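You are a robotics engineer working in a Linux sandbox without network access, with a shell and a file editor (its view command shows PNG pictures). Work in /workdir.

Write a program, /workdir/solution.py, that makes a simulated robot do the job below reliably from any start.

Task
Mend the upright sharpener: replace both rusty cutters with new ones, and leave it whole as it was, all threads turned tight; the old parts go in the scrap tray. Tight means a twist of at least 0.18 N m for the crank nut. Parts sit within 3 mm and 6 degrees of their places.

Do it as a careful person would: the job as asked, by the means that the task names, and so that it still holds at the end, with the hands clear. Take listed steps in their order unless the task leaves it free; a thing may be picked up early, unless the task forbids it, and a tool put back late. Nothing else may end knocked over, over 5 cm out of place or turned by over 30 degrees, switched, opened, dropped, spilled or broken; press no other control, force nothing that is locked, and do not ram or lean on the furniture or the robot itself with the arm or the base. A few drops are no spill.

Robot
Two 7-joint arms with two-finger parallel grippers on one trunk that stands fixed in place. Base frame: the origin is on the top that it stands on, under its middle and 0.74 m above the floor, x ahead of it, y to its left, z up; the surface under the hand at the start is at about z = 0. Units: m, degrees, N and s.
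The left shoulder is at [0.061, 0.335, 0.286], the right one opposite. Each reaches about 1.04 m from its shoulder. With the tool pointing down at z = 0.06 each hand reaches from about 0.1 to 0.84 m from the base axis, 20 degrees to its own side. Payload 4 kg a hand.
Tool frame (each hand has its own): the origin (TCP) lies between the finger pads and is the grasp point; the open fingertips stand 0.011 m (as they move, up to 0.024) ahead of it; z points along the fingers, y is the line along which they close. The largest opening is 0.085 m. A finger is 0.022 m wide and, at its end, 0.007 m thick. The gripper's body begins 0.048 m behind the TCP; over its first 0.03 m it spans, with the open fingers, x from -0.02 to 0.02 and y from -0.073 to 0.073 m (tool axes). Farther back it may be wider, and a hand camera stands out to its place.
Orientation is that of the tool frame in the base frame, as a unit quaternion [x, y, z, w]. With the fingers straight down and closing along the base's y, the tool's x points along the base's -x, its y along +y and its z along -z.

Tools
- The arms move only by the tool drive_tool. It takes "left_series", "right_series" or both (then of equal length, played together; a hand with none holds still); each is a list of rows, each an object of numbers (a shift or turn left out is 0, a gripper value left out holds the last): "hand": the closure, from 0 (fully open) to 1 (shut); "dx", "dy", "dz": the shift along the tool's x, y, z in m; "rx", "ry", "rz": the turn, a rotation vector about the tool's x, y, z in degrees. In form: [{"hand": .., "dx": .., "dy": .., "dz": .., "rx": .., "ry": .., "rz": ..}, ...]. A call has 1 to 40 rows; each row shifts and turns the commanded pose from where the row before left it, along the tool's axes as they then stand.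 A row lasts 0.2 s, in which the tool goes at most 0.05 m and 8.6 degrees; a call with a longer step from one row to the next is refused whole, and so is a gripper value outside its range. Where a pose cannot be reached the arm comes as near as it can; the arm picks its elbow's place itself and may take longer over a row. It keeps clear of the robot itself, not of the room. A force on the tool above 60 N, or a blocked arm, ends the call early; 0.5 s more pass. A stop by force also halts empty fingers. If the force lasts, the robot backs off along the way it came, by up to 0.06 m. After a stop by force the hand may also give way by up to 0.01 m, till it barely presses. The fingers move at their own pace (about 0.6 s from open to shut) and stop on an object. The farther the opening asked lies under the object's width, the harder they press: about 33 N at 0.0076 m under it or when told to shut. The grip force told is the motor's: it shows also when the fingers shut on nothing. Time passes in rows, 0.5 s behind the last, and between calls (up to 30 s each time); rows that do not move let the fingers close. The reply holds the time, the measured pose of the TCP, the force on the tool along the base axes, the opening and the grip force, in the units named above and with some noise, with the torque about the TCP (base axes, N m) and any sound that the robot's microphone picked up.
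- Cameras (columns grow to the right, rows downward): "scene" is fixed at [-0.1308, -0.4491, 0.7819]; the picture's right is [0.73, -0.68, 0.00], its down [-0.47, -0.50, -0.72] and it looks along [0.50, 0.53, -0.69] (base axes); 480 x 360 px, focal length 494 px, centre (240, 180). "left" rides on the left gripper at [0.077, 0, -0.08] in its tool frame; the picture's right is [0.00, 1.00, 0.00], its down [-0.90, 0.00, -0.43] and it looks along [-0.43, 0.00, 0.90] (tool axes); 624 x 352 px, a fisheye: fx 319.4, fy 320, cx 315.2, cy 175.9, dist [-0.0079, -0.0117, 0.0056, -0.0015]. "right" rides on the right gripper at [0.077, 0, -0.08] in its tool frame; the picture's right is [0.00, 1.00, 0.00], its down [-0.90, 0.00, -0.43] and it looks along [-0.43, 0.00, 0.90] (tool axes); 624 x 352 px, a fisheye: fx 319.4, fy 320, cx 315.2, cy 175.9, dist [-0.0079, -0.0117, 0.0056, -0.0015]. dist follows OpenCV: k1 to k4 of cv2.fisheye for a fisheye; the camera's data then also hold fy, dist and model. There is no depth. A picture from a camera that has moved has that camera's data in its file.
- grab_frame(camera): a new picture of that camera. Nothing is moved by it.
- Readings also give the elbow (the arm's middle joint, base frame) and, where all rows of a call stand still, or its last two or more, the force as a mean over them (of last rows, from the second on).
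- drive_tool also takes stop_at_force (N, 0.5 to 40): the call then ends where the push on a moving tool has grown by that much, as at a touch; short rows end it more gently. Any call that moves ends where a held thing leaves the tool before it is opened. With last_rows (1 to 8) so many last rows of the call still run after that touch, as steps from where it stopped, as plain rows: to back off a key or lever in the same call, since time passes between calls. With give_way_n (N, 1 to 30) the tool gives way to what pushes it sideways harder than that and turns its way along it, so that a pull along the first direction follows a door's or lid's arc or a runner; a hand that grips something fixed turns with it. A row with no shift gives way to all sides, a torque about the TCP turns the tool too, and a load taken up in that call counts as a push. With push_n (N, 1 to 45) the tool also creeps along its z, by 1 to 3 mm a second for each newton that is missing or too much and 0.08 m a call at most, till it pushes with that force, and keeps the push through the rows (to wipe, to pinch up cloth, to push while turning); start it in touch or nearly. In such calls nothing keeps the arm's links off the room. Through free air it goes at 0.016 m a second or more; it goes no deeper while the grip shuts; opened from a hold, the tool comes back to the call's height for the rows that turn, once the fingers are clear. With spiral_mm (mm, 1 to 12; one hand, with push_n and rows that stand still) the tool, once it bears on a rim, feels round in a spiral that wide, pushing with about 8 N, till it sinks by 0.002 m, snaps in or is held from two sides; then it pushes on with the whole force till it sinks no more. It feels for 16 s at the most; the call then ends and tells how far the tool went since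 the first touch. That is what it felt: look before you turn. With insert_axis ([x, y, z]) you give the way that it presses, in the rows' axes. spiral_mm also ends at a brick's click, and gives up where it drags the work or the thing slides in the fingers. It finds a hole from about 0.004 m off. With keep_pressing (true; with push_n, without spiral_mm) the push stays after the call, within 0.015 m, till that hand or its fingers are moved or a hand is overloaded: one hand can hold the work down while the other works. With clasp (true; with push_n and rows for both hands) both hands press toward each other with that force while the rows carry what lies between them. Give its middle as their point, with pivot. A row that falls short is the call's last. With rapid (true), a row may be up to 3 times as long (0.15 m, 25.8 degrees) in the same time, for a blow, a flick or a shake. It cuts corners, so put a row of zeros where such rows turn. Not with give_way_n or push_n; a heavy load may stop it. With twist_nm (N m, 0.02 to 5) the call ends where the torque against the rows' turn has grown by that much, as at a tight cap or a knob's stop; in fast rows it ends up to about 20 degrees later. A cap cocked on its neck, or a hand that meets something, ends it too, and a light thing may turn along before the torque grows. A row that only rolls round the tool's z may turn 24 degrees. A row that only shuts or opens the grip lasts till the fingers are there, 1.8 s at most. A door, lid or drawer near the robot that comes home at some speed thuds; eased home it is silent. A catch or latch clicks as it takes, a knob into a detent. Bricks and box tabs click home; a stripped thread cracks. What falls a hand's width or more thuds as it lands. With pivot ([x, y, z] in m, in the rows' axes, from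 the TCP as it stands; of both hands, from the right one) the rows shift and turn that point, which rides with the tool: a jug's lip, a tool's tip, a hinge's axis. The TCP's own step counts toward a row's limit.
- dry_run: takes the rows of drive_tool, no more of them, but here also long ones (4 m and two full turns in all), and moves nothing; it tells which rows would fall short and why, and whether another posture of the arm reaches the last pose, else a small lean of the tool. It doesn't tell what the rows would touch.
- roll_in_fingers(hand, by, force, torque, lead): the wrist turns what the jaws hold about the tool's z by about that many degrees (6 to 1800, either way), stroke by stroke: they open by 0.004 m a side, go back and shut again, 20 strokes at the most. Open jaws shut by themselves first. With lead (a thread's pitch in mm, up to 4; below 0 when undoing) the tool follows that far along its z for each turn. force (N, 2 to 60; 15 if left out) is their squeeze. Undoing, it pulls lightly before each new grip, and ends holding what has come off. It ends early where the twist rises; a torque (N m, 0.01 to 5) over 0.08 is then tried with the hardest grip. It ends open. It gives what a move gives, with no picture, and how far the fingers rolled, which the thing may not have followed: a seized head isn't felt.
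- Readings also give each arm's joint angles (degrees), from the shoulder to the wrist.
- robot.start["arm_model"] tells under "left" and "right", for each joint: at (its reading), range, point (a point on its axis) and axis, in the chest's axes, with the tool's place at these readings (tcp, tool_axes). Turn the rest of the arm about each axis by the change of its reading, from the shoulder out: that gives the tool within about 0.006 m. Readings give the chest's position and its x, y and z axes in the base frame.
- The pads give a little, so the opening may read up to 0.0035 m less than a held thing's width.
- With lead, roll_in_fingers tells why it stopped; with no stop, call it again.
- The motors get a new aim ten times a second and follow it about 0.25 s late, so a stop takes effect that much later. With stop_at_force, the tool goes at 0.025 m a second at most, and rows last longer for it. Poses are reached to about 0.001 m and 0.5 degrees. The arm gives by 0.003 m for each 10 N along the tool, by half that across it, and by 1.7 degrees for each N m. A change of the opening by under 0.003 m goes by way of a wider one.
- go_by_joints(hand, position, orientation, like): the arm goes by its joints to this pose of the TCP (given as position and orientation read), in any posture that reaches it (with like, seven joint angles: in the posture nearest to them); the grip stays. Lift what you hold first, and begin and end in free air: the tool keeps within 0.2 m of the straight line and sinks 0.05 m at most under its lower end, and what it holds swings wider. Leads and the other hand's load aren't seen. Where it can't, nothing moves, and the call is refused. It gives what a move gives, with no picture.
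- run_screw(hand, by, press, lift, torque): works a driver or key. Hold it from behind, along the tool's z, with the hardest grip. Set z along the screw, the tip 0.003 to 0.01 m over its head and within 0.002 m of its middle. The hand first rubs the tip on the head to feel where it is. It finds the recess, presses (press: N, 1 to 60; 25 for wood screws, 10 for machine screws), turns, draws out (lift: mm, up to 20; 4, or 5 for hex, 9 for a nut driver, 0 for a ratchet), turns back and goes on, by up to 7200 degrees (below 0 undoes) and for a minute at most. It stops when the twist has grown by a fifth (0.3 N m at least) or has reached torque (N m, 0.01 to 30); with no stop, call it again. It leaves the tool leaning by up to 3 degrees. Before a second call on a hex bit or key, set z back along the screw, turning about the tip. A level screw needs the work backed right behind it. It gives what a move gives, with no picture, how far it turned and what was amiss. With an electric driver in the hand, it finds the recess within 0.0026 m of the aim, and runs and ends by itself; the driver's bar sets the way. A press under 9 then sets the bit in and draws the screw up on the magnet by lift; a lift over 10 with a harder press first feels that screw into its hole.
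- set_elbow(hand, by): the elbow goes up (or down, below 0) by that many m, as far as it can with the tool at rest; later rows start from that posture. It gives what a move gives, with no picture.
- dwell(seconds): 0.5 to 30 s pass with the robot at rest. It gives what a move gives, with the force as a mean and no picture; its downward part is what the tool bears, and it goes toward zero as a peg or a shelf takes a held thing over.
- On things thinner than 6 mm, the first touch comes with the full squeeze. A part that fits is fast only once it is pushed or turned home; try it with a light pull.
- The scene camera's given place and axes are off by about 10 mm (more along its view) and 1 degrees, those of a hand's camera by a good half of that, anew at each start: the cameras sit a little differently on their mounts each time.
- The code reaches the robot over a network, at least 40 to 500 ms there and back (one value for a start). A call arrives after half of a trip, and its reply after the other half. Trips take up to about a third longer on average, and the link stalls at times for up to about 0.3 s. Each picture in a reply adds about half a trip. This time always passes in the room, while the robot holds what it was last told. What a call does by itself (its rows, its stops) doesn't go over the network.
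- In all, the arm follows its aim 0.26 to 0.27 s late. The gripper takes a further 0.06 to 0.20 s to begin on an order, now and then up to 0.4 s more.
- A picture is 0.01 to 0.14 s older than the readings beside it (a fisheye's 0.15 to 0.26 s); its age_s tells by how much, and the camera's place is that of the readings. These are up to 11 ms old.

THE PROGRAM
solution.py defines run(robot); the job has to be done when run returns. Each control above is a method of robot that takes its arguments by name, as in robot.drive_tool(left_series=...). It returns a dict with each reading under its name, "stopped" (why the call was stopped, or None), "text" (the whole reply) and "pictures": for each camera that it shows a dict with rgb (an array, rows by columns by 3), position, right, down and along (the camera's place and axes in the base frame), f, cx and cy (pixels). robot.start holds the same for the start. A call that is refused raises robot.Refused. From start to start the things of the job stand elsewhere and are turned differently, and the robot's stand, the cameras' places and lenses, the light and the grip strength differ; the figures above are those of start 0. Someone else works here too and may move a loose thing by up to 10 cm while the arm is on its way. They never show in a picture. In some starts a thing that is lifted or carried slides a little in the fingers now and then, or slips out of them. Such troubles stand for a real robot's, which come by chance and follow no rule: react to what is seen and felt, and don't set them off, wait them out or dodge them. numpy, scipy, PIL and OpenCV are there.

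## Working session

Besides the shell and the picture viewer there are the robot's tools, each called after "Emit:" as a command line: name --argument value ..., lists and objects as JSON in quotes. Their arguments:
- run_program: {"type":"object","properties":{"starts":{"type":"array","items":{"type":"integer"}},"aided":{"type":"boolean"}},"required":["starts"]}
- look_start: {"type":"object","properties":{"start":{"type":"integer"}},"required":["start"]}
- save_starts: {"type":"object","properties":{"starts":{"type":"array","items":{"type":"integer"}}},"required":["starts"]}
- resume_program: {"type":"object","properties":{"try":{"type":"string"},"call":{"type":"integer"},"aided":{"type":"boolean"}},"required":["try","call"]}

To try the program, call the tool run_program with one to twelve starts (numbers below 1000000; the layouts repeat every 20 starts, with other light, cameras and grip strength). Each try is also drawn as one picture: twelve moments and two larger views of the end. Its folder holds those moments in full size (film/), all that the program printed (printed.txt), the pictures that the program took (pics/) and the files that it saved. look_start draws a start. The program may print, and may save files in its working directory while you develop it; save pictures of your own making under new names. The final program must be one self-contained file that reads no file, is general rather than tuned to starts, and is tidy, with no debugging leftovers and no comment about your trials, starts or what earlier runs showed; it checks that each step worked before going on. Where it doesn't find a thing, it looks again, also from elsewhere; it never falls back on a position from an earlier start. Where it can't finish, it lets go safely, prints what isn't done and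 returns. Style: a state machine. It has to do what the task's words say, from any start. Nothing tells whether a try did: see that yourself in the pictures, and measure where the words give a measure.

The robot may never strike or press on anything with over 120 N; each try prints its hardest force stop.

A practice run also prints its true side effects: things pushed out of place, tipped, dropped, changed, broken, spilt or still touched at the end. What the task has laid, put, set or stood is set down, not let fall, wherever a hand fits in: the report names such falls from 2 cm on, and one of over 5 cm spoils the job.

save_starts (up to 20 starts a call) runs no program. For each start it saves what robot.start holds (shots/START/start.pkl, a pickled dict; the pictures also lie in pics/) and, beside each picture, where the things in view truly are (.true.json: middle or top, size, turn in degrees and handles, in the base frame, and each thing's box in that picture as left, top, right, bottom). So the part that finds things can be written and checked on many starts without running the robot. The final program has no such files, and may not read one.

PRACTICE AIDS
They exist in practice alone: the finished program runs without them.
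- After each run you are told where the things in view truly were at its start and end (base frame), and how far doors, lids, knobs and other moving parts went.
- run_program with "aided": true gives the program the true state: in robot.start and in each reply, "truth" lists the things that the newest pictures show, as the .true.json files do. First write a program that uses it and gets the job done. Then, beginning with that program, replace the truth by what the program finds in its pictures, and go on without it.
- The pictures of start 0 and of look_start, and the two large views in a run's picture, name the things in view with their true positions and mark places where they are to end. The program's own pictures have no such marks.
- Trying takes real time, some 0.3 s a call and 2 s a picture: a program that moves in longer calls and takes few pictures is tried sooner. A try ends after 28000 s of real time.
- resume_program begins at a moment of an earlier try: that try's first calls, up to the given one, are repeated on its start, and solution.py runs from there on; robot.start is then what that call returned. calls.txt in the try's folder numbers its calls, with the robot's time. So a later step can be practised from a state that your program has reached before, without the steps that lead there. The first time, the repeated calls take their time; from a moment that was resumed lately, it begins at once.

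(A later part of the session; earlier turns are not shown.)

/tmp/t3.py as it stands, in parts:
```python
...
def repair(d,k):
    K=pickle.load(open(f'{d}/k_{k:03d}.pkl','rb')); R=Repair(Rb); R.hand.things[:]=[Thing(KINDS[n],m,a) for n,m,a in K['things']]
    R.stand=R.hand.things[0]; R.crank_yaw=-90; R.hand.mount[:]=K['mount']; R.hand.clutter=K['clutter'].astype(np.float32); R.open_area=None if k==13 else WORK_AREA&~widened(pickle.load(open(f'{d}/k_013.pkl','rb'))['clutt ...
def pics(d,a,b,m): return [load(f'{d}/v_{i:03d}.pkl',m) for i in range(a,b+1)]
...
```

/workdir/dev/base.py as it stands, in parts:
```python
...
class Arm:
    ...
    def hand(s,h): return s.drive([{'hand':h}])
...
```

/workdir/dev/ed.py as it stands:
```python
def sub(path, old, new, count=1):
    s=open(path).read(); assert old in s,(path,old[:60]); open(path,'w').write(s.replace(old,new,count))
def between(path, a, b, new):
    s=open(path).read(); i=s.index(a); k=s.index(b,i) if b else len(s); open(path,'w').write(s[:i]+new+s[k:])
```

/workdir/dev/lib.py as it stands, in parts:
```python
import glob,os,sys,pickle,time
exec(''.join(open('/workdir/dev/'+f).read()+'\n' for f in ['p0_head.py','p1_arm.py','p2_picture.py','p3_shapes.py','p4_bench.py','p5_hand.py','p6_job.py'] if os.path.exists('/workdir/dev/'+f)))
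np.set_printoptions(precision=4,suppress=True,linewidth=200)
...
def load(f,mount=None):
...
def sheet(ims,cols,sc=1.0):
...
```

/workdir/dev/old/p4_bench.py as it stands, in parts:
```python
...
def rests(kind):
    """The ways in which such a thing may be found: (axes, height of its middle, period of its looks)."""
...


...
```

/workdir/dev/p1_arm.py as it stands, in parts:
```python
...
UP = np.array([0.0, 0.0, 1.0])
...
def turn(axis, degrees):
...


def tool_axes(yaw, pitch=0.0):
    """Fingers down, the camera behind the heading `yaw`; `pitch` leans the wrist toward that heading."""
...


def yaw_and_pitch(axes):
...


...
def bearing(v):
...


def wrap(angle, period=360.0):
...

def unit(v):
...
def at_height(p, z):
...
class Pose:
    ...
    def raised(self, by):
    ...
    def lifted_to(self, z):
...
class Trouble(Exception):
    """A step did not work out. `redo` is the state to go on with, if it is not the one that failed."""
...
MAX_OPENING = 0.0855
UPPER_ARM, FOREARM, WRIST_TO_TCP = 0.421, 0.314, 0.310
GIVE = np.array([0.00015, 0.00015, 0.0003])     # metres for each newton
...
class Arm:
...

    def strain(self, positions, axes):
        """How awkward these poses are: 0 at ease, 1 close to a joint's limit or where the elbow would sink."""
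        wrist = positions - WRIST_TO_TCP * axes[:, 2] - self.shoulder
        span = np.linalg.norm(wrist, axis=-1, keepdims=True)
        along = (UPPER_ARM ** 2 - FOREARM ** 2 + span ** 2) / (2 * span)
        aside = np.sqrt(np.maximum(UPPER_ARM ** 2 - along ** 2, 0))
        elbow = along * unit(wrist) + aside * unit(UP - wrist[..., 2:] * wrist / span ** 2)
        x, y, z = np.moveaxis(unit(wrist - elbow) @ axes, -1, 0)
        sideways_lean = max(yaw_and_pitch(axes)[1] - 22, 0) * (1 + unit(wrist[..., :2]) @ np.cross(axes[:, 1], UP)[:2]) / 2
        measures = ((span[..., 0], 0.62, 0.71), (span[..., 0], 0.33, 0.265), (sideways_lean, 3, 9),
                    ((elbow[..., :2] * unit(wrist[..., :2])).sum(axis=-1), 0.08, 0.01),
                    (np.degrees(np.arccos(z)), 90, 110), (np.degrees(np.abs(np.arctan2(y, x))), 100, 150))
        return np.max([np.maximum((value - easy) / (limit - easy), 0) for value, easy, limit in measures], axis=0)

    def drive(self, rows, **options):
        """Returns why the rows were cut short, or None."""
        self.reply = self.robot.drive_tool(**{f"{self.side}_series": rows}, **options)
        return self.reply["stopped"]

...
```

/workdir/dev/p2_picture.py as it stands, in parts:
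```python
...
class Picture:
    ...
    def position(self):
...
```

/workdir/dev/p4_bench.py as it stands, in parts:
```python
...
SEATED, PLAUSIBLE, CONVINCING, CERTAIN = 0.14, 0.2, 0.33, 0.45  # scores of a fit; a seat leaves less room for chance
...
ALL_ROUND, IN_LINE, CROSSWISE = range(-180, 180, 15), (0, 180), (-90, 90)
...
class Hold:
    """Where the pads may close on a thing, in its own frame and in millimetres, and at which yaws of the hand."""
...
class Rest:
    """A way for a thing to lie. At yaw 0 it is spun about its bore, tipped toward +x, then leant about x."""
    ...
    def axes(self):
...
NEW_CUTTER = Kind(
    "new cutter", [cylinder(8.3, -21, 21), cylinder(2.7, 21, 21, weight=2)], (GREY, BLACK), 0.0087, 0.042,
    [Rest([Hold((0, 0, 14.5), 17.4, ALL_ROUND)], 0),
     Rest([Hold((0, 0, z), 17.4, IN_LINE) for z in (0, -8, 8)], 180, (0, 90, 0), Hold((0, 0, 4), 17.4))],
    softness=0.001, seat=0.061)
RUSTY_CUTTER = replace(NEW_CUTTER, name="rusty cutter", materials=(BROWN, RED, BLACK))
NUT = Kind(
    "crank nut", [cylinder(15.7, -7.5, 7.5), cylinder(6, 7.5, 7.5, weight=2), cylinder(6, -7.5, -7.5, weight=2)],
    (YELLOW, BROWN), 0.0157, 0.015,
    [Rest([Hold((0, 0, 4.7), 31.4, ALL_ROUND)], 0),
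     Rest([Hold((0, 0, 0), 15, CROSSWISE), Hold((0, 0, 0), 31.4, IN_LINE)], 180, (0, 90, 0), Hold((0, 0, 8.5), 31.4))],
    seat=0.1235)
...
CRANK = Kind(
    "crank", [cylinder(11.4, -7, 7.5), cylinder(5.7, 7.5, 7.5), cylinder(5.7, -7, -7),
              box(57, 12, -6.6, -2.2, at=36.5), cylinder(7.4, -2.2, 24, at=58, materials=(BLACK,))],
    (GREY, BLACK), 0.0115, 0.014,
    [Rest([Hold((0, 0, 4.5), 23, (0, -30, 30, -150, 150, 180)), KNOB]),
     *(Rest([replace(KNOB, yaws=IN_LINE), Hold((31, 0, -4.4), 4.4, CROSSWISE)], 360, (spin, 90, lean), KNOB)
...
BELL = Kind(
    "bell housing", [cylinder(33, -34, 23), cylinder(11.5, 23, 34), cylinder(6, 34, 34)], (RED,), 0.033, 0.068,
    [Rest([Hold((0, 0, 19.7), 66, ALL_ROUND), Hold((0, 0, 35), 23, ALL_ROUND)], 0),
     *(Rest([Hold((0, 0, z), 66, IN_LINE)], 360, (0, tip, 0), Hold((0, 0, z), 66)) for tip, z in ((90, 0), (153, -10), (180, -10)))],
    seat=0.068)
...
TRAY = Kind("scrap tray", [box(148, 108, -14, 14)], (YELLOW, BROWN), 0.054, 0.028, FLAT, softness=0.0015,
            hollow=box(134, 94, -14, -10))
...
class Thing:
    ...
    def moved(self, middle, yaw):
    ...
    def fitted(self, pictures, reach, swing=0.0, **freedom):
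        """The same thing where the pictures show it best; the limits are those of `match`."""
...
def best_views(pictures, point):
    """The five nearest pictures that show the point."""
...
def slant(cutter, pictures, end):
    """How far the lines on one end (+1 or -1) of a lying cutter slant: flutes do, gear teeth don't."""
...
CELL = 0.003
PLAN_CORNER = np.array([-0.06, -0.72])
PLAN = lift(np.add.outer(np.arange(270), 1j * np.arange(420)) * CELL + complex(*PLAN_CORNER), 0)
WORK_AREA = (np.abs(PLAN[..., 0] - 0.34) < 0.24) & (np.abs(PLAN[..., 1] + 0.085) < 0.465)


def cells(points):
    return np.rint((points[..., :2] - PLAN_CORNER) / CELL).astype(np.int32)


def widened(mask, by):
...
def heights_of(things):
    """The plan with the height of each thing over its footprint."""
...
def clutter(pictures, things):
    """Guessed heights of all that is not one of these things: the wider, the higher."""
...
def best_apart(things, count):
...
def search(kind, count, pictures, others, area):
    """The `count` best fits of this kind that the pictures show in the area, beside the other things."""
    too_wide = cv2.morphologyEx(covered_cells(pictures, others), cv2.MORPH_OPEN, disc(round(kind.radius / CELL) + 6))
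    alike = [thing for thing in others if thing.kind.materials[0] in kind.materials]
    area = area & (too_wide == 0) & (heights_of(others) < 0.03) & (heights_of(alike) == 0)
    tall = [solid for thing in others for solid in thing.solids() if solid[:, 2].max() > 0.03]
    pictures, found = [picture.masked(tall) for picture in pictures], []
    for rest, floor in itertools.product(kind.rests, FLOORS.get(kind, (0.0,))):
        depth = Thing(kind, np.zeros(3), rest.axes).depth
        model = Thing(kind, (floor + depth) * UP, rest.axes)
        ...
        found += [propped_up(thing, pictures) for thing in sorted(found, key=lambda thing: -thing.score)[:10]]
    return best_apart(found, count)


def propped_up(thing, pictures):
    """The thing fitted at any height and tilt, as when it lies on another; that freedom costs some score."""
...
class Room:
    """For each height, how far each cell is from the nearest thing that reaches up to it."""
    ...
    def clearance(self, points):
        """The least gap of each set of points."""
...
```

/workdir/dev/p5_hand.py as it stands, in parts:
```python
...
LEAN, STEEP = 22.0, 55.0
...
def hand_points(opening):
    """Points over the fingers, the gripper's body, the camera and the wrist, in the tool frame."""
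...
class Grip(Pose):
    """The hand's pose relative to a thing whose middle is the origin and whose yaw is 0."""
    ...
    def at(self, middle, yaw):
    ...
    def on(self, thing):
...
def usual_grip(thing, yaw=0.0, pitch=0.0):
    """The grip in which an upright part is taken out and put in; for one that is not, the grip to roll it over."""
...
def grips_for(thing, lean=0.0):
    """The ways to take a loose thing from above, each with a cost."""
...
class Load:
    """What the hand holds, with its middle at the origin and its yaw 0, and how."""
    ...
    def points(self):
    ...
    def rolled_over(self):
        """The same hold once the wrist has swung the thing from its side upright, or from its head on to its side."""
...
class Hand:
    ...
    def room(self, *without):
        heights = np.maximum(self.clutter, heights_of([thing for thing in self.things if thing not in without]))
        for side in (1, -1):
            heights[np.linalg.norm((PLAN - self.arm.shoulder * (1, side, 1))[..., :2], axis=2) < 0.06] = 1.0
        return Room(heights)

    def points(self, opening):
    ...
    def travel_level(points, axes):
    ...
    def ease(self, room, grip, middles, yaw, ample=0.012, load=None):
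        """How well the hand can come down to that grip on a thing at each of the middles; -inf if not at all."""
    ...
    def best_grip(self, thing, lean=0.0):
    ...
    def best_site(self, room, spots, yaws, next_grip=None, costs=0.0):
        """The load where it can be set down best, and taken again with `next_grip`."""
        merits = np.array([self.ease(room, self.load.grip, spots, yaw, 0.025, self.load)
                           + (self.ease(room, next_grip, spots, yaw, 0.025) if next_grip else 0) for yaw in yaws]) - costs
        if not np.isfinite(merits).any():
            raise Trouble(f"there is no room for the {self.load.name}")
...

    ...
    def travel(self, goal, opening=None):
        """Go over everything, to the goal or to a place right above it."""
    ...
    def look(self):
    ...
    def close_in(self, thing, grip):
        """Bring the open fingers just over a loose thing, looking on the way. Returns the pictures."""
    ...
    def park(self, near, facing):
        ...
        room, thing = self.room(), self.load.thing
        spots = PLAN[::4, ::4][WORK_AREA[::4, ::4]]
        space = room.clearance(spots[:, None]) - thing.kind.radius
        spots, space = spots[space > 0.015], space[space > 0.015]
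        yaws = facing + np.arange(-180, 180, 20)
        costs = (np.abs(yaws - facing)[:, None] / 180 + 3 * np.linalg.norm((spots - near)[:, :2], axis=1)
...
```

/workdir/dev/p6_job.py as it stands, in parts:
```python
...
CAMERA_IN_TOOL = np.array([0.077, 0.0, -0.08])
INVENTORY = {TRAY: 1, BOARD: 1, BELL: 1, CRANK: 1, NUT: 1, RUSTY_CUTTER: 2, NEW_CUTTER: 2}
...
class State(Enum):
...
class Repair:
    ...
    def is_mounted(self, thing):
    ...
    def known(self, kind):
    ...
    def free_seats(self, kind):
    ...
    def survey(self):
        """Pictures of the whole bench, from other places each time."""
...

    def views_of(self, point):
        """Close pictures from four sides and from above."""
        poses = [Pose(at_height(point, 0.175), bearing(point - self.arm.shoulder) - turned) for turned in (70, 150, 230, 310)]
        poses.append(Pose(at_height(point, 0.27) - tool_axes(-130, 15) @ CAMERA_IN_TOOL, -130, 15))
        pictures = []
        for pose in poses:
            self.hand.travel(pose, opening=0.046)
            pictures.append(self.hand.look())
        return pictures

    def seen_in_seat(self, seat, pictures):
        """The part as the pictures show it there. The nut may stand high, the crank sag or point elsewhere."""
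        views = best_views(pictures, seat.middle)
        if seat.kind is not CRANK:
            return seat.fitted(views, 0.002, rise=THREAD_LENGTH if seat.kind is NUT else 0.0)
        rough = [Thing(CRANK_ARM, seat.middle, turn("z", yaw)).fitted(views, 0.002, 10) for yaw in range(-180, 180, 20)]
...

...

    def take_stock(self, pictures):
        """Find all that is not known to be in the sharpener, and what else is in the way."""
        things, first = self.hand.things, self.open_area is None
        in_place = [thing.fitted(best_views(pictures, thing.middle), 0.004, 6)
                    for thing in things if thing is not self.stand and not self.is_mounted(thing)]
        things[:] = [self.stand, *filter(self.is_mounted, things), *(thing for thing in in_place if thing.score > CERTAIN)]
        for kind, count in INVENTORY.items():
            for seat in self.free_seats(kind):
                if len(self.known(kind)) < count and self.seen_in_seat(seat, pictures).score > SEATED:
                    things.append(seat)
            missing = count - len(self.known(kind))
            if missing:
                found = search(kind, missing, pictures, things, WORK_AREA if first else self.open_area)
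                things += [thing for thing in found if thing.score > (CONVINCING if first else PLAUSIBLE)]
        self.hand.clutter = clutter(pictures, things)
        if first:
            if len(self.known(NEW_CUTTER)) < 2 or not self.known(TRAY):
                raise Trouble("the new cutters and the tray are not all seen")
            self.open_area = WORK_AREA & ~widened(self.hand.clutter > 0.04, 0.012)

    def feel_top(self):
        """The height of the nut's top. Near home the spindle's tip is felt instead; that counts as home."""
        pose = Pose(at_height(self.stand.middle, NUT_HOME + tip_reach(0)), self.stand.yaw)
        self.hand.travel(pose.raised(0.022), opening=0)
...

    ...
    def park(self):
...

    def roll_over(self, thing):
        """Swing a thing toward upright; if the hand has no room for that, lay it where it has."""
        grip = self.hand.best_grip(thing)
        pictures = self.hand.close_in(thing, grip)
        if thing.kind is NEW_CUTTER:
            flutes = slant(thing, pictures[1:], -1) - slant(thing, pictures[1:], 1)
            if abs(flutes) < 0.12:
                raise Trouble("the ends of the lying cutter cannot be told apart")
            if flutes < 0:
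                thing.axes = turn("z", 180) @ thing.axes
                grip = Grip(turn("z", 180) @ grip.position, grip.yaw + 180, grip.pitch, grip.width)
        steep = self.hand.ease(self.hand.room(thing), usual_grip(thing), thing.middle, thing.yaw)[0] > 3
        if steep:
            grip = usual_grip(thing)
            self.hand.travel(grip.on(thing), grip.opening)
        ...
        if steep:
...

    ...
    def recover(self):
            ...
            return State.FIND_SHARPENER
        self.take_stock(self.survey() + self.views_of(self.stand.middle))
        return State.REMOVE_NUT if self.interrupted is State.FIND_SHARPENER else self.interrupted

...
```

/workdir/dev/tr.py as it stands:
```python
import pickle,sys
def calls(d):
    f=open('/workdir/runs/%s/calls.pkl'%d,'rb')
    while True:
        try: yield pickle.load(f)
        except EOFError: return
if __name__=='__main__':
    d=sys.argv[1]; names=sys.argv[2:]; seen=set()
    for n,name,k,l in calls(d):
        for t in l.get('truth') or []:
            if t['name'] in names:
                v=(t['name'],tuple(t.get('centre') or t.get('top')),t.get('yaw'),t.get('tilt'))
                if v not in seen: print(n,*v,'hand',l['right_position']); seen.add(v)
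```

```bash
cd /workdir/dev && ls /workdir/runs/021_start{11,13,19}/k_* | xargs -n1 basename | tr '\n' ' '; cat > /tmp/t11.py <<'E'
exec(open('/tmp/t3.py').read())
def why(R,thing,grips):
    room=R.hand.room(thing)
    for g,c in grips:
        pts=hand_points(g.opening); pose=g.on(thing); over=pose.lifted_to(R.hand.travel_level(pts,pose.axes))
        P=pose.position+pts@pose.axes.T; gaps=room.clearance(P[:,None]); i=gaps.argmin()
        print('y%4d p%4d z%.3f strain %.2f %.2f gap %.1f at tool'%(g.yaw,g.pitch,pose.position[2],R.arm.strain(pose.position,pose.axes),R.arm.strain(over.position,over.axes),1000*gaps[i]),np.round(pts[i]*1000),'base',np.round(P[i],3))
def hmap(R,marks=()):
    H=np.maximum(R.hand.clutter,heights_of(R.hand.things)); im=cv2.applyColorMap((np.sqrt(H/0.27)*255).astype(np.uint8),cv2.COLORMAP_VIRIDIS)[:,:,::-1].copy()
    for m in marks: cv2.circle(im,tuple(map(int,cells(np.array(m))[::-1])),4,(255,0,0),1)
    return im[::-1,::-1]
if __name__=='__main__':
    d='/workdir/runs/021_start13'; k=sorted(int(f[-7:-4]) for f in glob.glob(d+'/k_*'))[-1]; R=repair(d,k)
    c=[t for t in R.known(NEW_CUTTER) if not t.upright][0]; c.axes=turn('z',180)@c.axes
    g=usual_grip(c); print(g); L=Load(c.moved(np.zeros(3),0),g).rolled_over(); print(L.grip,L.thing.axes,L.thing.depth,L.thing.yaw)
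    pose=L.grip.at(np.array([0,0,L.thing.depth]),0); print((pose.position+hand_points(L.grip.opening)@pose.axes.T)[:,2].min(),(pose.position+L.points()@pose.axes.T)[:,2].min())
E
python3 /tmp/t11.py; grep -A3 "> hold new cutter" /workdir/runs/021_start13/log.txt | tail -4 | cut -c1-200
```

```text
k_013.pkl k_026.pkl k_039.pkl k_058.pkl k_071.pkl k_084.pkl k_107.pkl k_123.pkl k_013.pkl k_026.pkl k_053.pkl k_013.pkl k_028.pkl k_048.pkl k_063.pkl k_084.pkl k_099.pkl k_114.pkl k_127.pkl Grip(position=array([ 0.0158, -0.    ,  0.0167]), yaw=0.0, pitch=55.0, width=0.0174)
Grip(position=array([-0.0167, -0.    ,  0.0158]), yaw=0.0, pitch=-34.99999999999998, width=0.0174) [[ 1.  0. -0.]
 [-0.  1. -0.]
 [-0.  0.  1.]] 0.021000000000000005 -4.5827549032795114e-30
0.012601077132047684 0.0010000000000000009
> hold new cutter [0.215  0.0837 0.0083] y179 L
  load Grip(position=array([-0.0008, -0.    ,  0.0162]), yaw=180, pitch=0, width=0.0174)
  #310 [652]  1r {'stop_at_force': 15.0} [0.2163, 0.0835, 0.0451] y-0.6 p-0.1 F [-1.1, -0.9, -0.9] Tz 0.01 w 0.0178 J [33, 57, -61, 105, 61, 58, 58]  
> park
```

```bash
cd /workdir/dev && cat > /tmp/t12.py <<'E'
exec(open('/tmp/t11.py').read().split("if __name__")[0])
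ims=[]
for d,k in (('021_start13',53),('021_start19',114),('021_start11',71)):
    d='/workdir/runs/'+d; R=repair(d,k)
    c=Thing(NEW_CUTTER,np.zeros(3),NEW_CUTTER.rests[1].axes); g=usual_grip(c)
    spots=PLAN[::4,::4][WORK_AREA[::4,::4]]+c.depth*UP
    for room in (Room(np.zeros(PLAN.shape[:2])),R.hand.room()):
        E=np.array([R.hand.ease(room,g,spots,y,0.025) for y in range(-180,180,20)])
        im=hmap(R)[::-1,::-1].copy()
        for s,e in zip(spots,E.T):
            if np.isfinite(e).any(): cv2.circle(im,tuple(map(int,cells(s)[::-1])),1,(255,0,0) if e.max()<3 else (255,255,255),-1)
        ims.append(im[::-1,::-1]); print(np.isfinite(E).sum(axis=1))
sheet([ims[0],ims[1],ims[3],ims[5]],2,1.4)
E
python3 /tmp/t12.py
```

```text
[  8 205 105   0 139 156  27   0   0   0   0   0   0   0   0   0   0   0]
[0 0 0 0 0 0 0 0 0 0 0 0 0 0 0 0 0 0]
[  8 205 105   0 139 156  27   0   0   0   0   0   0   0   0   0   0   0]
[ 0 74 20  0 12 35  0  0  0  0  0  0  0  0  0  0  0  0]
[  8 205 105   0 139 156  27   0   0   0   0   0   0   0   0   0   0   0]
[0 0 0 0 0 0 0 0 0 0 0 0 0 0 0 0 0 0]
```

View /tmp/m.png

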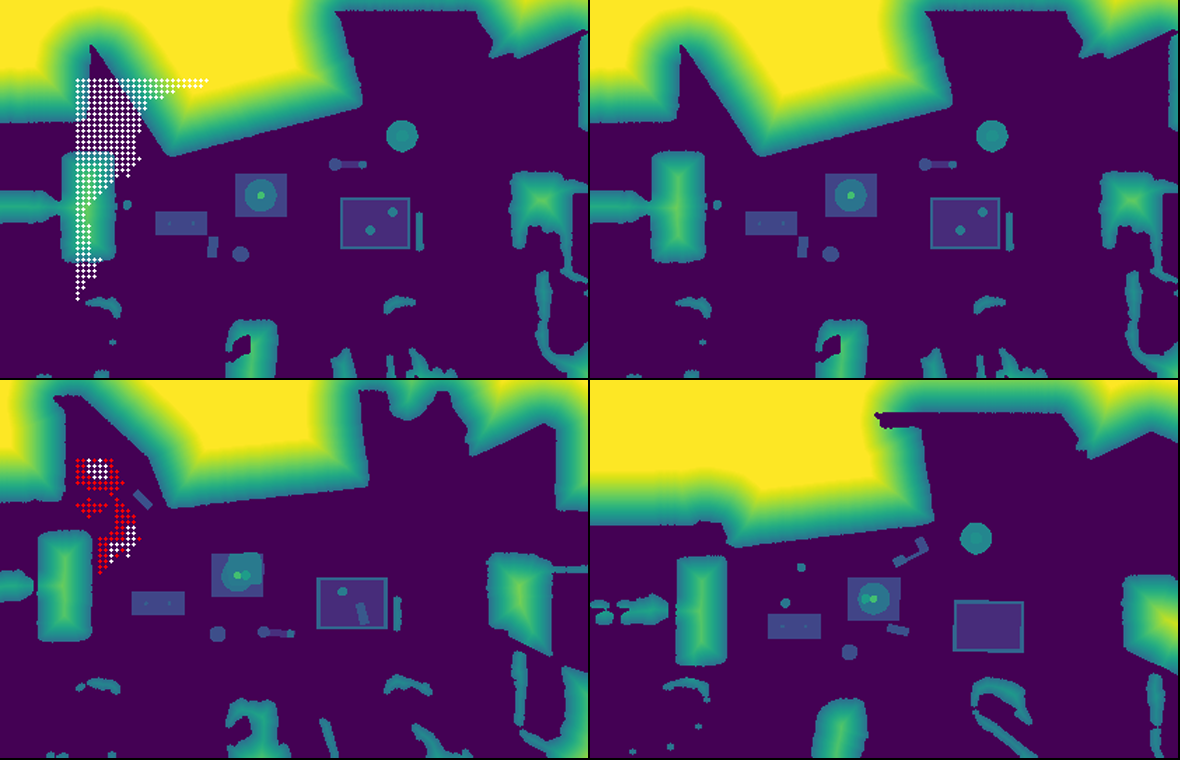

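```bash
cd /workdir/dev && cat > /tmp/t13.py <<'E'
exec(open('/workdir/dev/lib.py').read())
from tr import calls
sh=np.array([.061,-.335,.286])
for d in sorted(glob.glob('/workdir/runs/0[12]*/calls.pkl')):
    d=d.split('/')[-2]; last=None
    try: C=list(calls(d))
    except Exception as e: continue
    for c in C:
        if len(c)!=4: break
        n,name,k,l=c
        if 'right_orientation' not in l: continue
        ax=Rotation.from_quat(l['right_orientation']).as_matrix(); y,p=yaw_and_pitch(ax); P=np.array(l['right_position'])
        key=(round(y/10),round(p/10),P[2]>0.1)
        if abs(p)>30 and key!=last:
            w=P-.31*ax[:,2]-sh; lean=y if p>0 else y+180
            print(d,n,np.round(P,2),'y%.0f p%.0f rel %.0f span %.2f'%(y,p,wrap(lean-bearing(-w)),np.linalg.norm(w)),'elb',np.round(l['right_elbow'],2),[round(j) for j in l['right_joint angles']])
        last=key
E
PYTHONPATH=/workdir/dev python3 /tmp/t13.py | cut -c1-170; python3 - <<'E'
import pickle
st=pickle.load(open('/workdir/shots/0/start.pkl','rb')); print(st['arm_model']['right']['range'])
E
cat kin.py
```

```text
[[-175.0, 175.0], [-126.0, 126.0], [-175.0, 175.0], [2.0, 145.0], [-175.0, 175.0], [-117.0, 117.0], [-175.0, 175.0]]
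exec(open('base.py').read())
S=np.array([0.061,-0.335,0.286])
def unit(v): return v/np.linalg.norm(v)
def joints(p,R,sw=0):
    W=np.array(p)-0.3096*R[:,2]; d=np.linalg.norm(W-S); u=(W-S)/d
    a=(0.421**2-0.314**2+d*d)/(2*d); h2=0.421**2-a*a
    if h2<0: return None
    up=unit(np.array([0,0,1.])-u[2]*u); side=np.cross(up,u)
    E=S+a*u+math.sqrt(h2)*(up*math.cos(math.radians(sw))+side*math.sin(math.radians(sw)))
    f=(W-E)/0.314; g=(E-S)/0.421
    j4=math.degrees(math.acos(f@g)); j6=math.degrees(math.acos(f@R[:,2])); j7=-math.degrees(math.atan2(f@R[:,1],f@R[:,0]))
    lean=math.degrees(math.asin(g[:2]@unit(u[:2])))
    return np.round([lean,j4,j6,j7]),np.round(E,3)
if __name__=='__main__':
    print(joints([0.3286,-0.0366,0.1695],ori(90)),'true 22.1,107.4,50.9,-143.4 [0.1862,-0.2371,0.6745]')
    CAM=np.array([0.077,0,-0.08])
    for cam,yaw,pitch in [((0.30,-0.25,0.32),-40,20),((0.33,-0.13,0.34),-75,5),((0.27,-0.05,0.35),-10,15),((0.23,0.10,0.35),0,15),((0.28,0.22,0.34),-30,15)]:
        R=ori(yaw,pitch); p=cam-R@CAM; print(np.round(p,3),joints(p,R))
    for p in [(0.28,-0.12,0.17),(0.33,-0.17,0.17),(0.28,-0.12,0.09),(0.18,-0.097,0.05),(0.18,-0.097,0.17),(0.309,0.266,0.05),(0.309,0.266,0.17)]: print(p,joints(p,ori(-90)))Traceback (most recent call last):
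  File "/tmp/t13.py", line 1, in <module>
    exec(open('/workdir/dev/lib.py').read())
    ~~~~^^^^^^^^^^^^^^^^^^^^^^^^^^^^^^^^^^^^
  File "<string>", line 2, in <module>
  File "<string>", line 13, in <module>
ModuleNotFoundError: No module named 'cv2'
```

```bash
cd /workdir/dev && sed -i 's#^from tr import calls#sys.path.insert(0,"/workdir/dev"); from tr import calls#' /tmp/t13.py && python3 /tmp/t13.py | cut -c1-170
```

```text
019_start14 201 [ 0.57 -0.31  0.17] y-93 p55 rel 111 span 0.55 elb [ 0.28 -0.69  0.31] [-57, 88, -96, 82, 38, 71, 68]
019_start14 202 [ 0.57 -0.31  0.02] y-93 p55 rel 111 span 0.55 elb [ 0.27 -0.69  0.22] [-58, 100, -88, 81, 47, 65, 77]
019_start14 205 [ 0.58 -0.31  0.17] y-94 p55 rel 110 span 0.55 elb [ 0.27 -0.69  0.31] [-57, 87, -95, 82, 38, 71, 68]
019_start14 206 [ 0.22 -0.06  0.19] y-90 p-35 rel -161 span 0.51 elb [ 0.33 -0.15  0.55] [36, 51, -64, 94, 36, 100, -20]
019_start14 207 [ 0.22 -0.06  0.04] y-90 p-35 rel -161 span 0.48 elb [ 0.36 -0.1   0.47] [39, 64, -55, 99, 47, 86, -26]
019_start14 210 [ 0.22 -0.06  0.08] y-90 p-35 rel -161 span 0.49 elb [ 0.35 -0.11  0.5 ] [38, 60, -57, 98, 44, 89, -24]
019_start14 211 [ 0.22 -0.06  0.18] y-90 p-35 rel -161 span 0.50 elb [ 0.33 -0.15  0.55] [36, 51, -63, 94, 37, 99, -20]
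019_start17 200 [0.38 0.03 0.17] y-9 p55 rel 141 span 0.66 elb [ 0.48 -0.28  0.32] [9, 86, -92, 51, 34, 109, 99]
019_start17 201 [0.38 0.03 0.02] y-9 p55 rel 141 span 0.66 elb [ 0.47 -0.28  0.23] [9, 98, -88, 51, 43, 103, 108]
019_start17 204 [0.38 0.03 0.18] y-8 p55 rel 141 span 0.66 elb [ 0.48 -0.28  0.32] [9, 86, -92, 51, 34, 110, 99]
019_start17 205 [ 0.33 -0.03  0.19] y-90 p-35 rel -151 span 0.57 elb [ 0.34 -0.15  0.55] [34, 52, -52, 79, 41, 104, -1]
019_start17 206 [ 0.33 -0.03  0.04] y-90 p-35 rel -151 span 0.55 elb [ 0.37 -0.11  0.47] [36, 64, -47, 84, 48, 90, -7]
019_start17 207 [ 0.33 -0.03  0.04] y-90 p-35 rel -151 span 0.55 elb [ 0.37 -0.11  0.47] [36, 65, -47, 84, 49, 90, -7]
019_start17 210 [ 0.33 -0.03  0.17] y-90 p-35 rel -151 span 0.57 elb [ 0.34 -0.14  0.54] [35, 53, -51, 79, 42, 102, -1]
019_start2 199 [0.18 0.2  0.17] y-5 p55 rel 121 span 0.64 elb [ 0.43 -0.13  0.33] [30, 85, -91, 58, 32, 89, 86]
019_start2 200 [0.18 0.2  0.02] y-5 p55 rel 121 span 0.64 elb [ 0.43 -0.13  0.24] [30, 97, -85, 58, 38, 82, 95]
019_start2 203 [0.18 0.2  0.17] y-4 p55 rel 121 span 0.64 elb [ 0.43 -0.13  0.33] [30, 86, -91, 58, 32, 90, 86]
019_start2 204 [0.11 0.11 0.18] y-28 p-35 rel -129 span 0.56 elb [ 0.15 -0.02  0.55] [75, 52, -53, 81, 54, 101, 18]
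019_start2 205 [0.11 0.12 0.04] y-28 p-35 rel -129 span 0.54 elb [0.16 0.03 0.47] [76, 64, -48, 86, 61, 90, 9]
019_start2 209 [0.11 0.11 0.17] y-28 p-35 rel -130 span 0.56 elb [ 0.15 -0.01  0.55] [75, 52, -52, 81, 54, 100, 18]
019_start9 205 [0.48 0.19 0.17] y-172 p55 rel -64 span 0.53 elb [ 0.14 -0.04  0.58] [75, 46, 6, 91, 77, 44, -123]
019_start9 206 [0.48 0.19 0.02] y-172 p55 rel -64 span 0.53 elb [0.15 0.04 0.48] [77, 63, 10, 91, 90, 40, -146]
019_start9 207 [0.48 0.19 0.02] y-172 p55 rel -64 span 0.53 elb [0.14 0.03 0.47] [78, 63, 11, 91, 90, 40, -148]
019_start9 209 [0.48 0.19 0.17] y-172 p55 rel -64 span 0.52 elb [ 0.15 -0.04  0.58] [75, 46, 6, 91, 77, 44, -124]
019_start9 210 [ 0.16 -0.04  0.19] y-129 p-35 rel 168 span 0.51 elb [ 0.31 -0.17  0.59] [34, 45, -51, 93, 15, 88, -38]
019_start9 211 [ 0.16 -0.04  0.04] y-128 p-35 rel 168 span 0.49 elb [ 0.35 -0.12  0.51] [38, 58, -43, 98, 24, 71, -39]
019_start9 214 [ 0.17 -0.04  0.08] y-128 p-35 rel 168 span 0.49 elb [ 0.34 -0.13  0.53] [37, 54, -45, 97, 21, 75, -38]
019_start9 215 [ 0.16 -0.04  0.17] y-129 p-35 rel 167 span 0.51 elb [ 0.31 -0.17  0.58] [34, 46, -50, 94, 15, 86, -37]
021_start18 408 [0.48 0.18 0.17] y-169 p55 rel -59 span 0.51 elb [0.02 0.   0.54] [98, 52, 48, 97, 40, 16, -99]
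021_start18 409 [0.48 0.18 0.03] y-169 p55 rel -59 span 0.51 elb [-0.01  0.07  0.4 ] [101, 74, 54, 96, 32, 4, -109]
021_start18 412 [0.48 0.18 0.18] y-169 p55 rel -59 span 0.51 elb [0.02 0.   0.54] [98, 52, 48, 96, 41, 17, -100]
021_start18 413 [0.3  0.03 0.18] y-4 p-35 rel -84 span 0.41 elb [ 0.25 -0.17  0.63] [41, 36, -56, 114, 69, 74, 43]
021_start18 414 [0.31 0.03 0.04] y-4 p-35 rel -84 span 0.38 elb [ 0.29 -0.08  0.54] [49, 54, -45, 119, 88, 69, 22]
021_start18 415 [0.31 0.03 0.03] y-4 p-35 rel -84 span 0.38 elb [ 0.29 -0.07  0.53] [50, 55, -44, 119, 88, 69, 21]
021_start18 417 [0.31 0.03 0.07] y-4 p-35 rel -84 span 0.38 elb [ 0.28 -0.1   0.57] [48, 49, -47, 119, 84, 70, 26]
021_start18 418 [0.31 0.03 0.17] y-4 p-34 rel -83 span 0.41 elb [ 0.25 -0.17  0.63] [41, 37, -56, 114, 70, 73, 43]
```

```bash
cd /workdir/dev && cat > /tmp/t14.py <<'E'
exec(open('/tmp/t11.py').read().split("if __name__")[0])
R=repair('/workdir/runs/021_start19',114); c=[t for t in R.known(NEW_CUTTER) if not t.upright][0]; why(R,c,[g for g in grips_for(c)][:12:2])
R=repair('/workdir/runs/021_start11',71); c=[t for t in R.known(RUSTY_CUTTER) if not t.upright][0]; why(R,c,[g for g in grips_for(c)][:12:2])
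d='/workdir/runs/021_start19'; R=repair(d,114); P=pics(d,102,114,R.hand.mount); V=best_views(P,c.middle*0+(.484,.224,.009))
B=best_views(P,np.array((.699,-.334,.03)))
sheet([p.rgb for p in V[:2]+B[:2]],2,0.9)
E
python3 /tmp/t14.py
```

```text
y   0 p   0 z0.026 strain 1.47 1.47 gap 0.0 at tool [ 11. -42.  -9.] base [0.515 0.195 0.035]
y   0 p -22 z0.028 strain 1.35 1.40 gap 0.0 at tool [ 11. -42.  -9.] base [0.509 0.189 0.033]
y   0 p  22 z0.028 strain 2.40 2.60 gap 2.9 at tool [ 11. -65. -32.] base [0.544 0.192 0.062]
y 180 p   0 z0.026 strain 1.07 1.34 gap 0.0 at tool [-11.  42.  -9.] base [0.515 0.195 0.035]
y 180 p -22 z0.028 strain 2.40 2.60 gap 2.9 at tool [-11.  65. -32.] base [0.544 0.192 0.062]
y 180 p  22 z0.028 strain 0.00 0.00 gap 0.0 at tool [-11.  42.  -9.] base [0.509 0.189 0.033]
y   0 p   0 z0.026 strain 1.11 1.11 gap 0.0 at tool [-11. -21.  22.] base [ 0.236 -0.115  0.004]
y   0 p -22 z0.028 strain 2.55 1.67 gap 0.0 at tool [  0. -21.  22.] base [ 0.234 -0.123  0.008]
y   0 p  22 z0.028 strain 1.43 1.34 gap 0.0 at tool [-11. -21.  22.] base [ 0.235 -0.118  0.004]
y 180 p   0 z0.026 strain 0.94 0.53 gap 0.0 at tool [11. 21. 22.] base [ 0.236 -0.115  0.004]
y 180 p -22 z0.028 strain 0.00 0.00 gap 0.0 at tool [11. 21. 22.] base [ 0.235 -0.118  0.004]
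y 180 p  22 z0.028 strain 2.55 1.67 gap 0.0 at tool [ 0. 21. 22.] base [ 0.234 -0.123  0.008]
```

View /tmp/m.png

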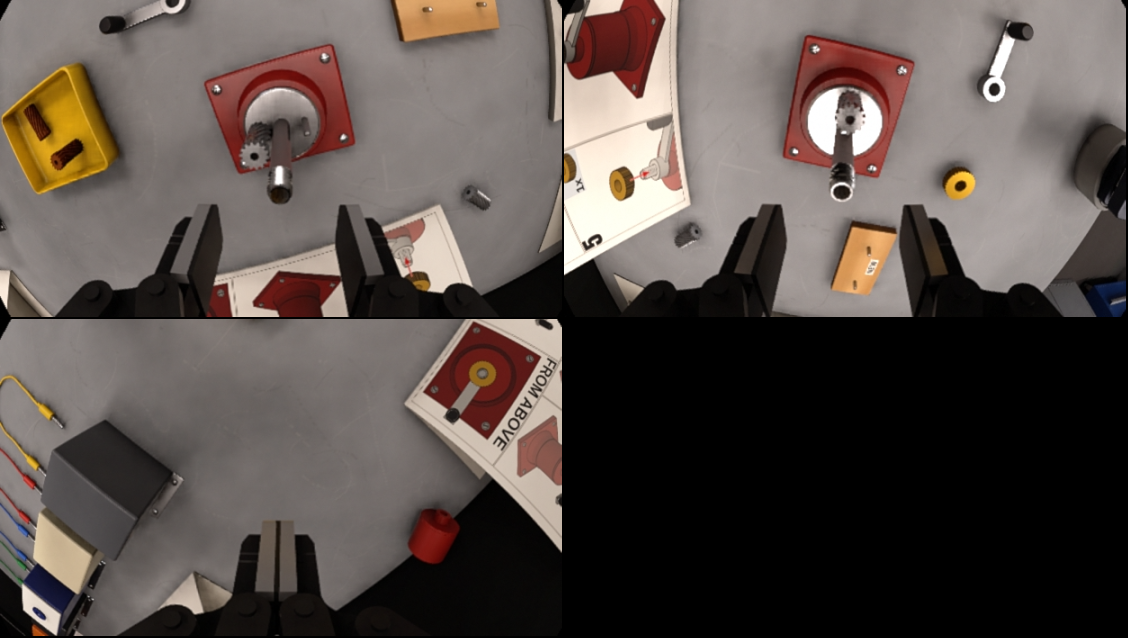

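```bash
cd /workdir/dev && cat > /tmp/p.py <<'E'
exec(open('/workdir/dev/ed.py').read())
between('p1_arm.py','    def strain(self','    def drive(self','''    def elbow_circle(self, positions, axes):
        """The wrist and the middle of the elbow's circle, both from the shoulder, and the radius to that circle's top."""
        wrist = positions - WRIST_TO_TCP * axes[:, 2] - self.shoulder
        span = np.linalg.norm(wrist, axis=-1, keepdims=True)
        along = (UPPER_ARM ** 2 - FOREARM ** 2 + span ** 2) / (2 * span)
        aside = np.sqrt(np.maximum(UPPER_ARM ** 2 - along ** 2, 0))
        return wrist, along * unit(wrist), aside * unit(UP - wrist[..., 2:] * wrist / span ** 2)

    def strain(self, positions, axes):
        """How awkward these poses are: 0 at ease, 1 close to a joint's limit."""
        wrist, middle, top = self.elbow_circle(positions, axes)
        span, elbow = np.linalg.norm(wrist, axis=-1), middle + top
        x, y, z = np.moveaxis(unit(wrist - elbow) @ axes, -1, 0)
        measures = ((span, 0.62, 0.71), (span, 0.33, 0.265), ((elbow[..., :2] * unit(wrist[..., :2])).sum(axis=-1), 0.08, 0.01),
                    (np.degrees(np.arccos(z)), 90, 110), (np.degrees(np.abs(np.arctan2(y, x))), 100, 150))
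        return np.max([np.maximum((value - easy) / (limit - easy), 0) for value, easy, limit in measures], axis=0)

    def sunken_links(self, positions, axes):
        """Points along the arm for each position. Under a steep lean the elbow sinks to the side of that lean."""
        wrist, middle, top = self.elbow_circle(positions, axes)
        side = np.cross(top, unit(wrist))
        elbow = middle - np.sign(side @ axes[:, 2])[:, None] * side
        return self.shoulder + np.hstack([np.linspace(elbow / 2, elbow, 5, axis=1), np.linspace(elbow, wrist, 7, axis=1)])

''')
sub('p1_arm.py',"UPPER_ARM, FOREARM, WRIST_TO_TCP = 0.421, 0.314, 0.310","UPPER_ARM, FOREARM, WRIST_TO_TCP, LINK_RADIUS = 0.421, 0.314, 0.310, 0.055")
sub('p5_hand.py','''        for side in (1, -1):
            heights[np.linalg.norm((PLAN - self.arm.shoulder * (1, side, 1))[..., :2], axis=2) < 0.06] = 1.0
''','''        for post in self.arm.shoulder * np.array([(1, 1, 0), (0, 0, 0), (1, -1, 0)]):
            heights[np.linalg.norm(PLAN - post, axis=2) < 0.06] = 1.0
''')
sub('p5_hand.py','''pose.axes.T)
        return np.where(''','''pose.axes.T)
        if grip.pitch > 45:
            gap = np.minimum(gap, room.clearance(self.arm.sunken_links(pose.position, pose.axes) - LINK_RADIUS * UP) - LINK_RADIUS)
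        return np.where(''')
sub('p5_hand.py','''        """The load where it can be set down best, and taken again with `next_grip`."""
        merits = np.array([self.ease(room, self.load.grip, spots, yaw, 0.025, self.load)
                           + (self.ease(room, next_grip, spots, yaw, 0.025) if next_grip else 0) for yaw in yaws]) - costs
''','''        """The load where it can be set down best and, if possible, be taken again with `next_grip`."""
        merits = np.array([self.ease(room, self.load.grip, spots, yaw, 0.025, self.load) for yaw in yaws]) - costs
        if next_grip:
            merits += np.maximum([self.ease(room, next_grip, spots, yaw, 0.025) for yaw in yaws], -5)
''')
sub('p5_hand.py',"PLAN[::4, ::4][WORK_AREA[::4, ::4]]","PLAN[::4, ::4][WIDER_AREA[::4, ::4]]")
sub('p4_bench.py',"""(np.abs(PLAN[..., 1] + 0.085) < 0.465)
""","""(np.abs(PLAN[..., 1] + 0.085) < 0.465)
WIDER_AREA = (np.abs(PLAN[..., 0] - 0.40) < 0.33) & (np.abs(PLAN[..., 1] + 0.10) < 0.58)
""")
sub('p4_bench.py',"Rest([Hold((0, 0, z), 17.4, IN_LINE) for z in (0, -8, 8)], 180, (0, 90, 0), Hold((0, 0, 4), 17.4))],",
"""Rest([Hold((0, 0, z), 17.4, IN_LINE) for z in (0, -10, 10)] + [Hold((0, 0, 0), 42, CROSSWISE)],
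          180, (0, 90, 0), Hold((0, 0, 4), 17.4))],""")
sub('p4_bench.py',"(heights_of(alike) == 0)","~widened(heights_of(alike) > 0, 0.009)")
sub('p4_bench.py',"""    return best_apart(found, count)


def propped_up""","""    return best_apart(found, count)


def propped_up""")
sub('p4_bench.py',"""[:10]]
    return best_apart(found, count)""","""[:10]]
    area = widened(area, CELL)
    return best_apart([thing for thing in found if area[tuple(cells(thing.middle))] and thing.middle[2] > thing.depth - 0.004], count)""")
sub('p4_bench.py',"""def cells(points):
    return np.rint((points[..., :2] - PLAN_CORNER) / CELL).astype(np.int32)""","""def cells(points):
    return np.rint((points[..., :2] - PLAN_CORNER) / CELL).clip(0, np.array(PLAN.shape[:2]) - 1).astype(np.int32)""")
sub('p6_job.py',"self.open_area = WORK_AREA &","self.open_area = WIDER_AREA &")
sub('p6_job.py',"if thing.score > CERTAIN)]","if thing.score > CONVINCING)]")
sub('/tmp/t3.py',"WORK_AREA&~","WIDER_AREA&~")
E
python3 /tmp/p.py; cat > /tmp/t15.py <<'E'
exec(open('/tmp/t11.py').read().split("if __name__")[0])
R=repair('/workdir/runs/021_start13',13)
for p,y in (((.57,-.31,.025),-93),((.38,.03,.025),-9),((.18,.2,.025),-5),((.48,.19,.025),-172)):
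    print(R.arm.sunken_links(np.array([p]),tool_axes(y,55))[0,4])
E
python3 /tmp/t15.py; sed -i 's/WORK_AREA/WIDER_AREA/' /tmp/t12.py; python3 /tmp/t12.py
```

```text
[ 0.2716 -0.6914  0.2338]
[ 0.4705 -0.2775  0.237 ]
[ 0.4236 -0.1342  0.2364]
[-0.0707  0.0644  0.2325]
[ 948 1025  884  897 1259 1309 1112  820  466  185   27  100  276  508  639  653  711  877]
[  0   0  19 139 188  89   4  32  54  59  20  71  75  27   1   2   0   0]
[ 948 1025  884  897 1259 1309 1112  820  466  185   27  100  276  508  639  653  711  877]
[  0   1   0  10  42  53  59  82 130 127  20   2  25   6   0   0   0   0]
[ 948 1025  884  897 1259 1309 1112  820  466  185   27  100  276  508  639  653  711  877]
[ 0  0  0  0  3 24  6  1  9 16  6 13 31  4  0  0  0  0]
```

View /tmp/m.png

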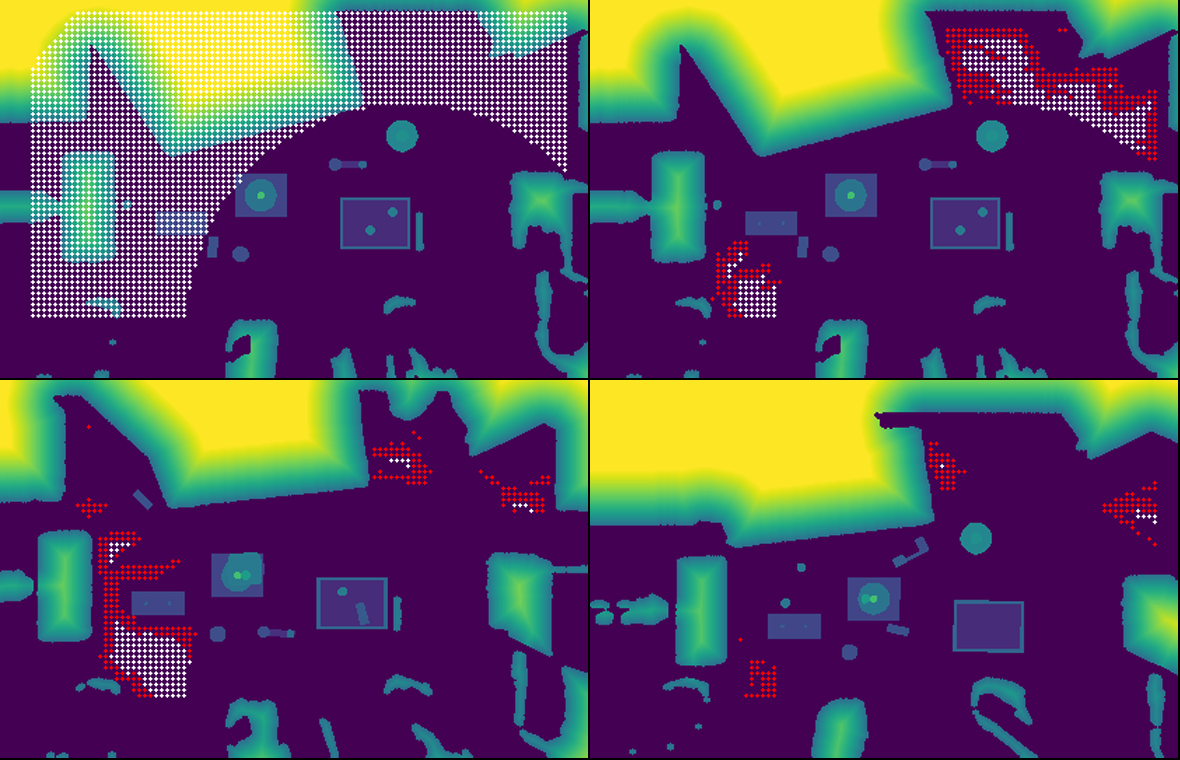

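```bash
cd /workdir/dev && cat > /tmp/p.py <<'E'
exec(open('/workdir/dev/ed.py').read())
between('p6_job.py','    def views_of(self','    def seen_in_seat','''    def views_of(self, point):
        """Close pictures from four sides and from above; the hand leans or rises where it lacks reach or room."""
        point, room, pictures = at_height(point, 0), self.hand.room(), []
        stances = [Grip(0.175 * UP, bearing(point - self.arm.shoulder) - turned, 0, 0.029) for turned in (70, 150, 230, 310)]
        stances.append(Grip(0.27 * UP - tool_axes(-130, 15) @ CAMERA_IN_TOOL, -130, 15, 0.029))
        for stance in stances:
            for higher, lean in itertools.product((0, 0.12), (0, -LEAN, LEAN)):
                tried = replace(stance.raised(higher), pitch=stance.pitch + lean)
                if self.hand.ease(room, tried, point, 0)[0] > 3:
                    self.hand.travel(tried.at(point, 0), tried.opening)
                    pictures.append(self.hand.look())
                    break
        return pictures

''')
between('p6_job.py','    def take_stock(self','    def feel_top','''    def take_stock(self, pictures):
        """Find all that is not known to be in the sharpener, and what else is in the way. Returns what had to be sought."""
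        things, first, sought = self.hand.things, self.open_area is None, []
        in_place = [thing.fitted(best_views(pictures, thing.middle), 0.004, 6)
                    for thing in things if thing is not self.stand and not self.is_mounted(thing)]
        things[:] = [self.stand, *filter(self.is_mounted, things), *(thing for thing in in_place if thing.score > CONVINCING)]
        for kind, count in INVENTORY.items():
            for seat in self.free_seats(kind):
                if len(self.known(kind)) < count and self.seen_in_seat(seat, pictures).score > SEATED:
                    things.append(seat)
            missing = count - len(self.known(kind))
            for thing in search(kind, missing, pictures, things, WORK_AREA if first else self.open_area) if missing else ():
                if thing.score > (CONVINCING if first else PLAUSIBLE):
                    things.append(thing)
                    sought.append(thing)
        self.hand.clutter = clutter(pictures, things)
        if first:
            if len(self.known(NEW_CUTTER)) < 2 or not self.known(TRAY):
                raise Trouble("the new cutters and the tray are not all seen")
            self.open_area = WIDER_AREA & ~widened(self.hand.clutter > 0.04, 0.012)
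        return sought

''')
sub('p6_job.py','''        self.take_stock(self.survey() + self.views_of(self.stand.middle))
        return State.REMOVE_NUT if''','''        pictures = self.survey() + self.views_of(self.stand.middle)
        sought = self.take_stock(pictures)
        if sought:
            self.hand.things[:] = [thing for thing in self.hand.things if thing not in sought]
            self.take_stock(pictures + [picture for thing in sought for picture in self.views_of(thing.middle)])
        return State.REMOVE_NUT if''')
between('p6_job.py','    def roll_over(self','        if steep:\n            grip = usual','''    def roll_over(self, thing):
        """Swing a thing toward upright; if that cannot be done where it lies, lay it where it can."""
        grip = self.hand.best_grip(thing)
        pictures = self.hand.close_in(thing, grip)
        flutes = slant(thing, pictures[1:], -1) - slant(thing, pictures[1:], 1) if thing.kind is NEW_CUTTER else 1
        if flutes < 0:
            thing.axes = turn("z", 180) @ thing.axes
            grip = Grip(turn("z", 180) @ grip.position, grip.yaw + 180, grip.pitch, grip.width)
        steep = (abs(flutes) > 0.12 and grip.width == usual_grip(thing).width
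                 and self.hand.ease(self.hand.room(thing), usual_grip(thing), thing.middle, thing.yaw)[0] > 2.5)
''')
sub('p6_job.py','''        steep = (abs(flutes) > 0.12 and grip.width == usual_grip(thing).width
                 and self.hand.ease(self.hand.room(thing), usual_grip(thing), thing.middle, thing.yaw)[0] > 2.5)''','''        steep = abs(flutes) > 0.12 and self.hand.ease(self.hand.room(thing), usual_grip(thing), thing.middle, thing.yaw)[0] > 2.5''')
sub('p5_hand.py',"yaws = facing + np.arange(-180, 180, 20)","yaws = facing + np.arange(-180, 180, 15)")
E
python3 /tmp/p.py; cat > /tmp/t16.py <<'E'
exec(open('/tmp/t11.py').read().split("if __name__")[0])
seen=set()
for f in sorted(glob.glob('/workdir/runs/0*/k_013.pkl'),reverse=True):
    d=f[:-10]; s=int(d.split('start')[1])
    if s in seen: continue
    seen.add(s); R=repair(d,13); H=R.hand; out=[]
    H.set_down=lambda site:(H.things.append(site),out.append('%s %.2f,%.2f'%(site.kind.name[-4:],*site.middle[:2])))
    H.look=lambda:None; V=[]; H.travel=lambda p,o=None:V.append((round(p.position[2],2),p.pitch)); R.views_of(R.stand.middle)
    for k in (NUT,CRANK,BELL):
        t=R.known(k)[0]; H.things.remove(t); H.load=Load(t.moved(np.zeros(3),0),usual_grip(t)); R.park()
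    for k in (NEW_CUTTER,CRANK,BELL,NUT):
        t=Thing(k,np.zeros(3),k.rests[1].axes); H.load=Load(t,grips_for(t)[0][0]); t0=time.time(); R.park(); c=H.things.pop(); out[-1]+=' y%.0f e%.1f'%(c.yaw,H.ease(H.room(),usual_grip(c),c.middle,c.yaw)[0])
    print(s,[v for v in V if v not in ((.17,0),(.18,0),(.2,15),(.21,15))],len(V),'; '.join(out),'%.1f'%(time.time()-t0))
E
python3 /tmp/t16.py
```

```text
Still running in the background as job /tmp/bash_jobs.1000/655707b14fdd (pid 5810).
```

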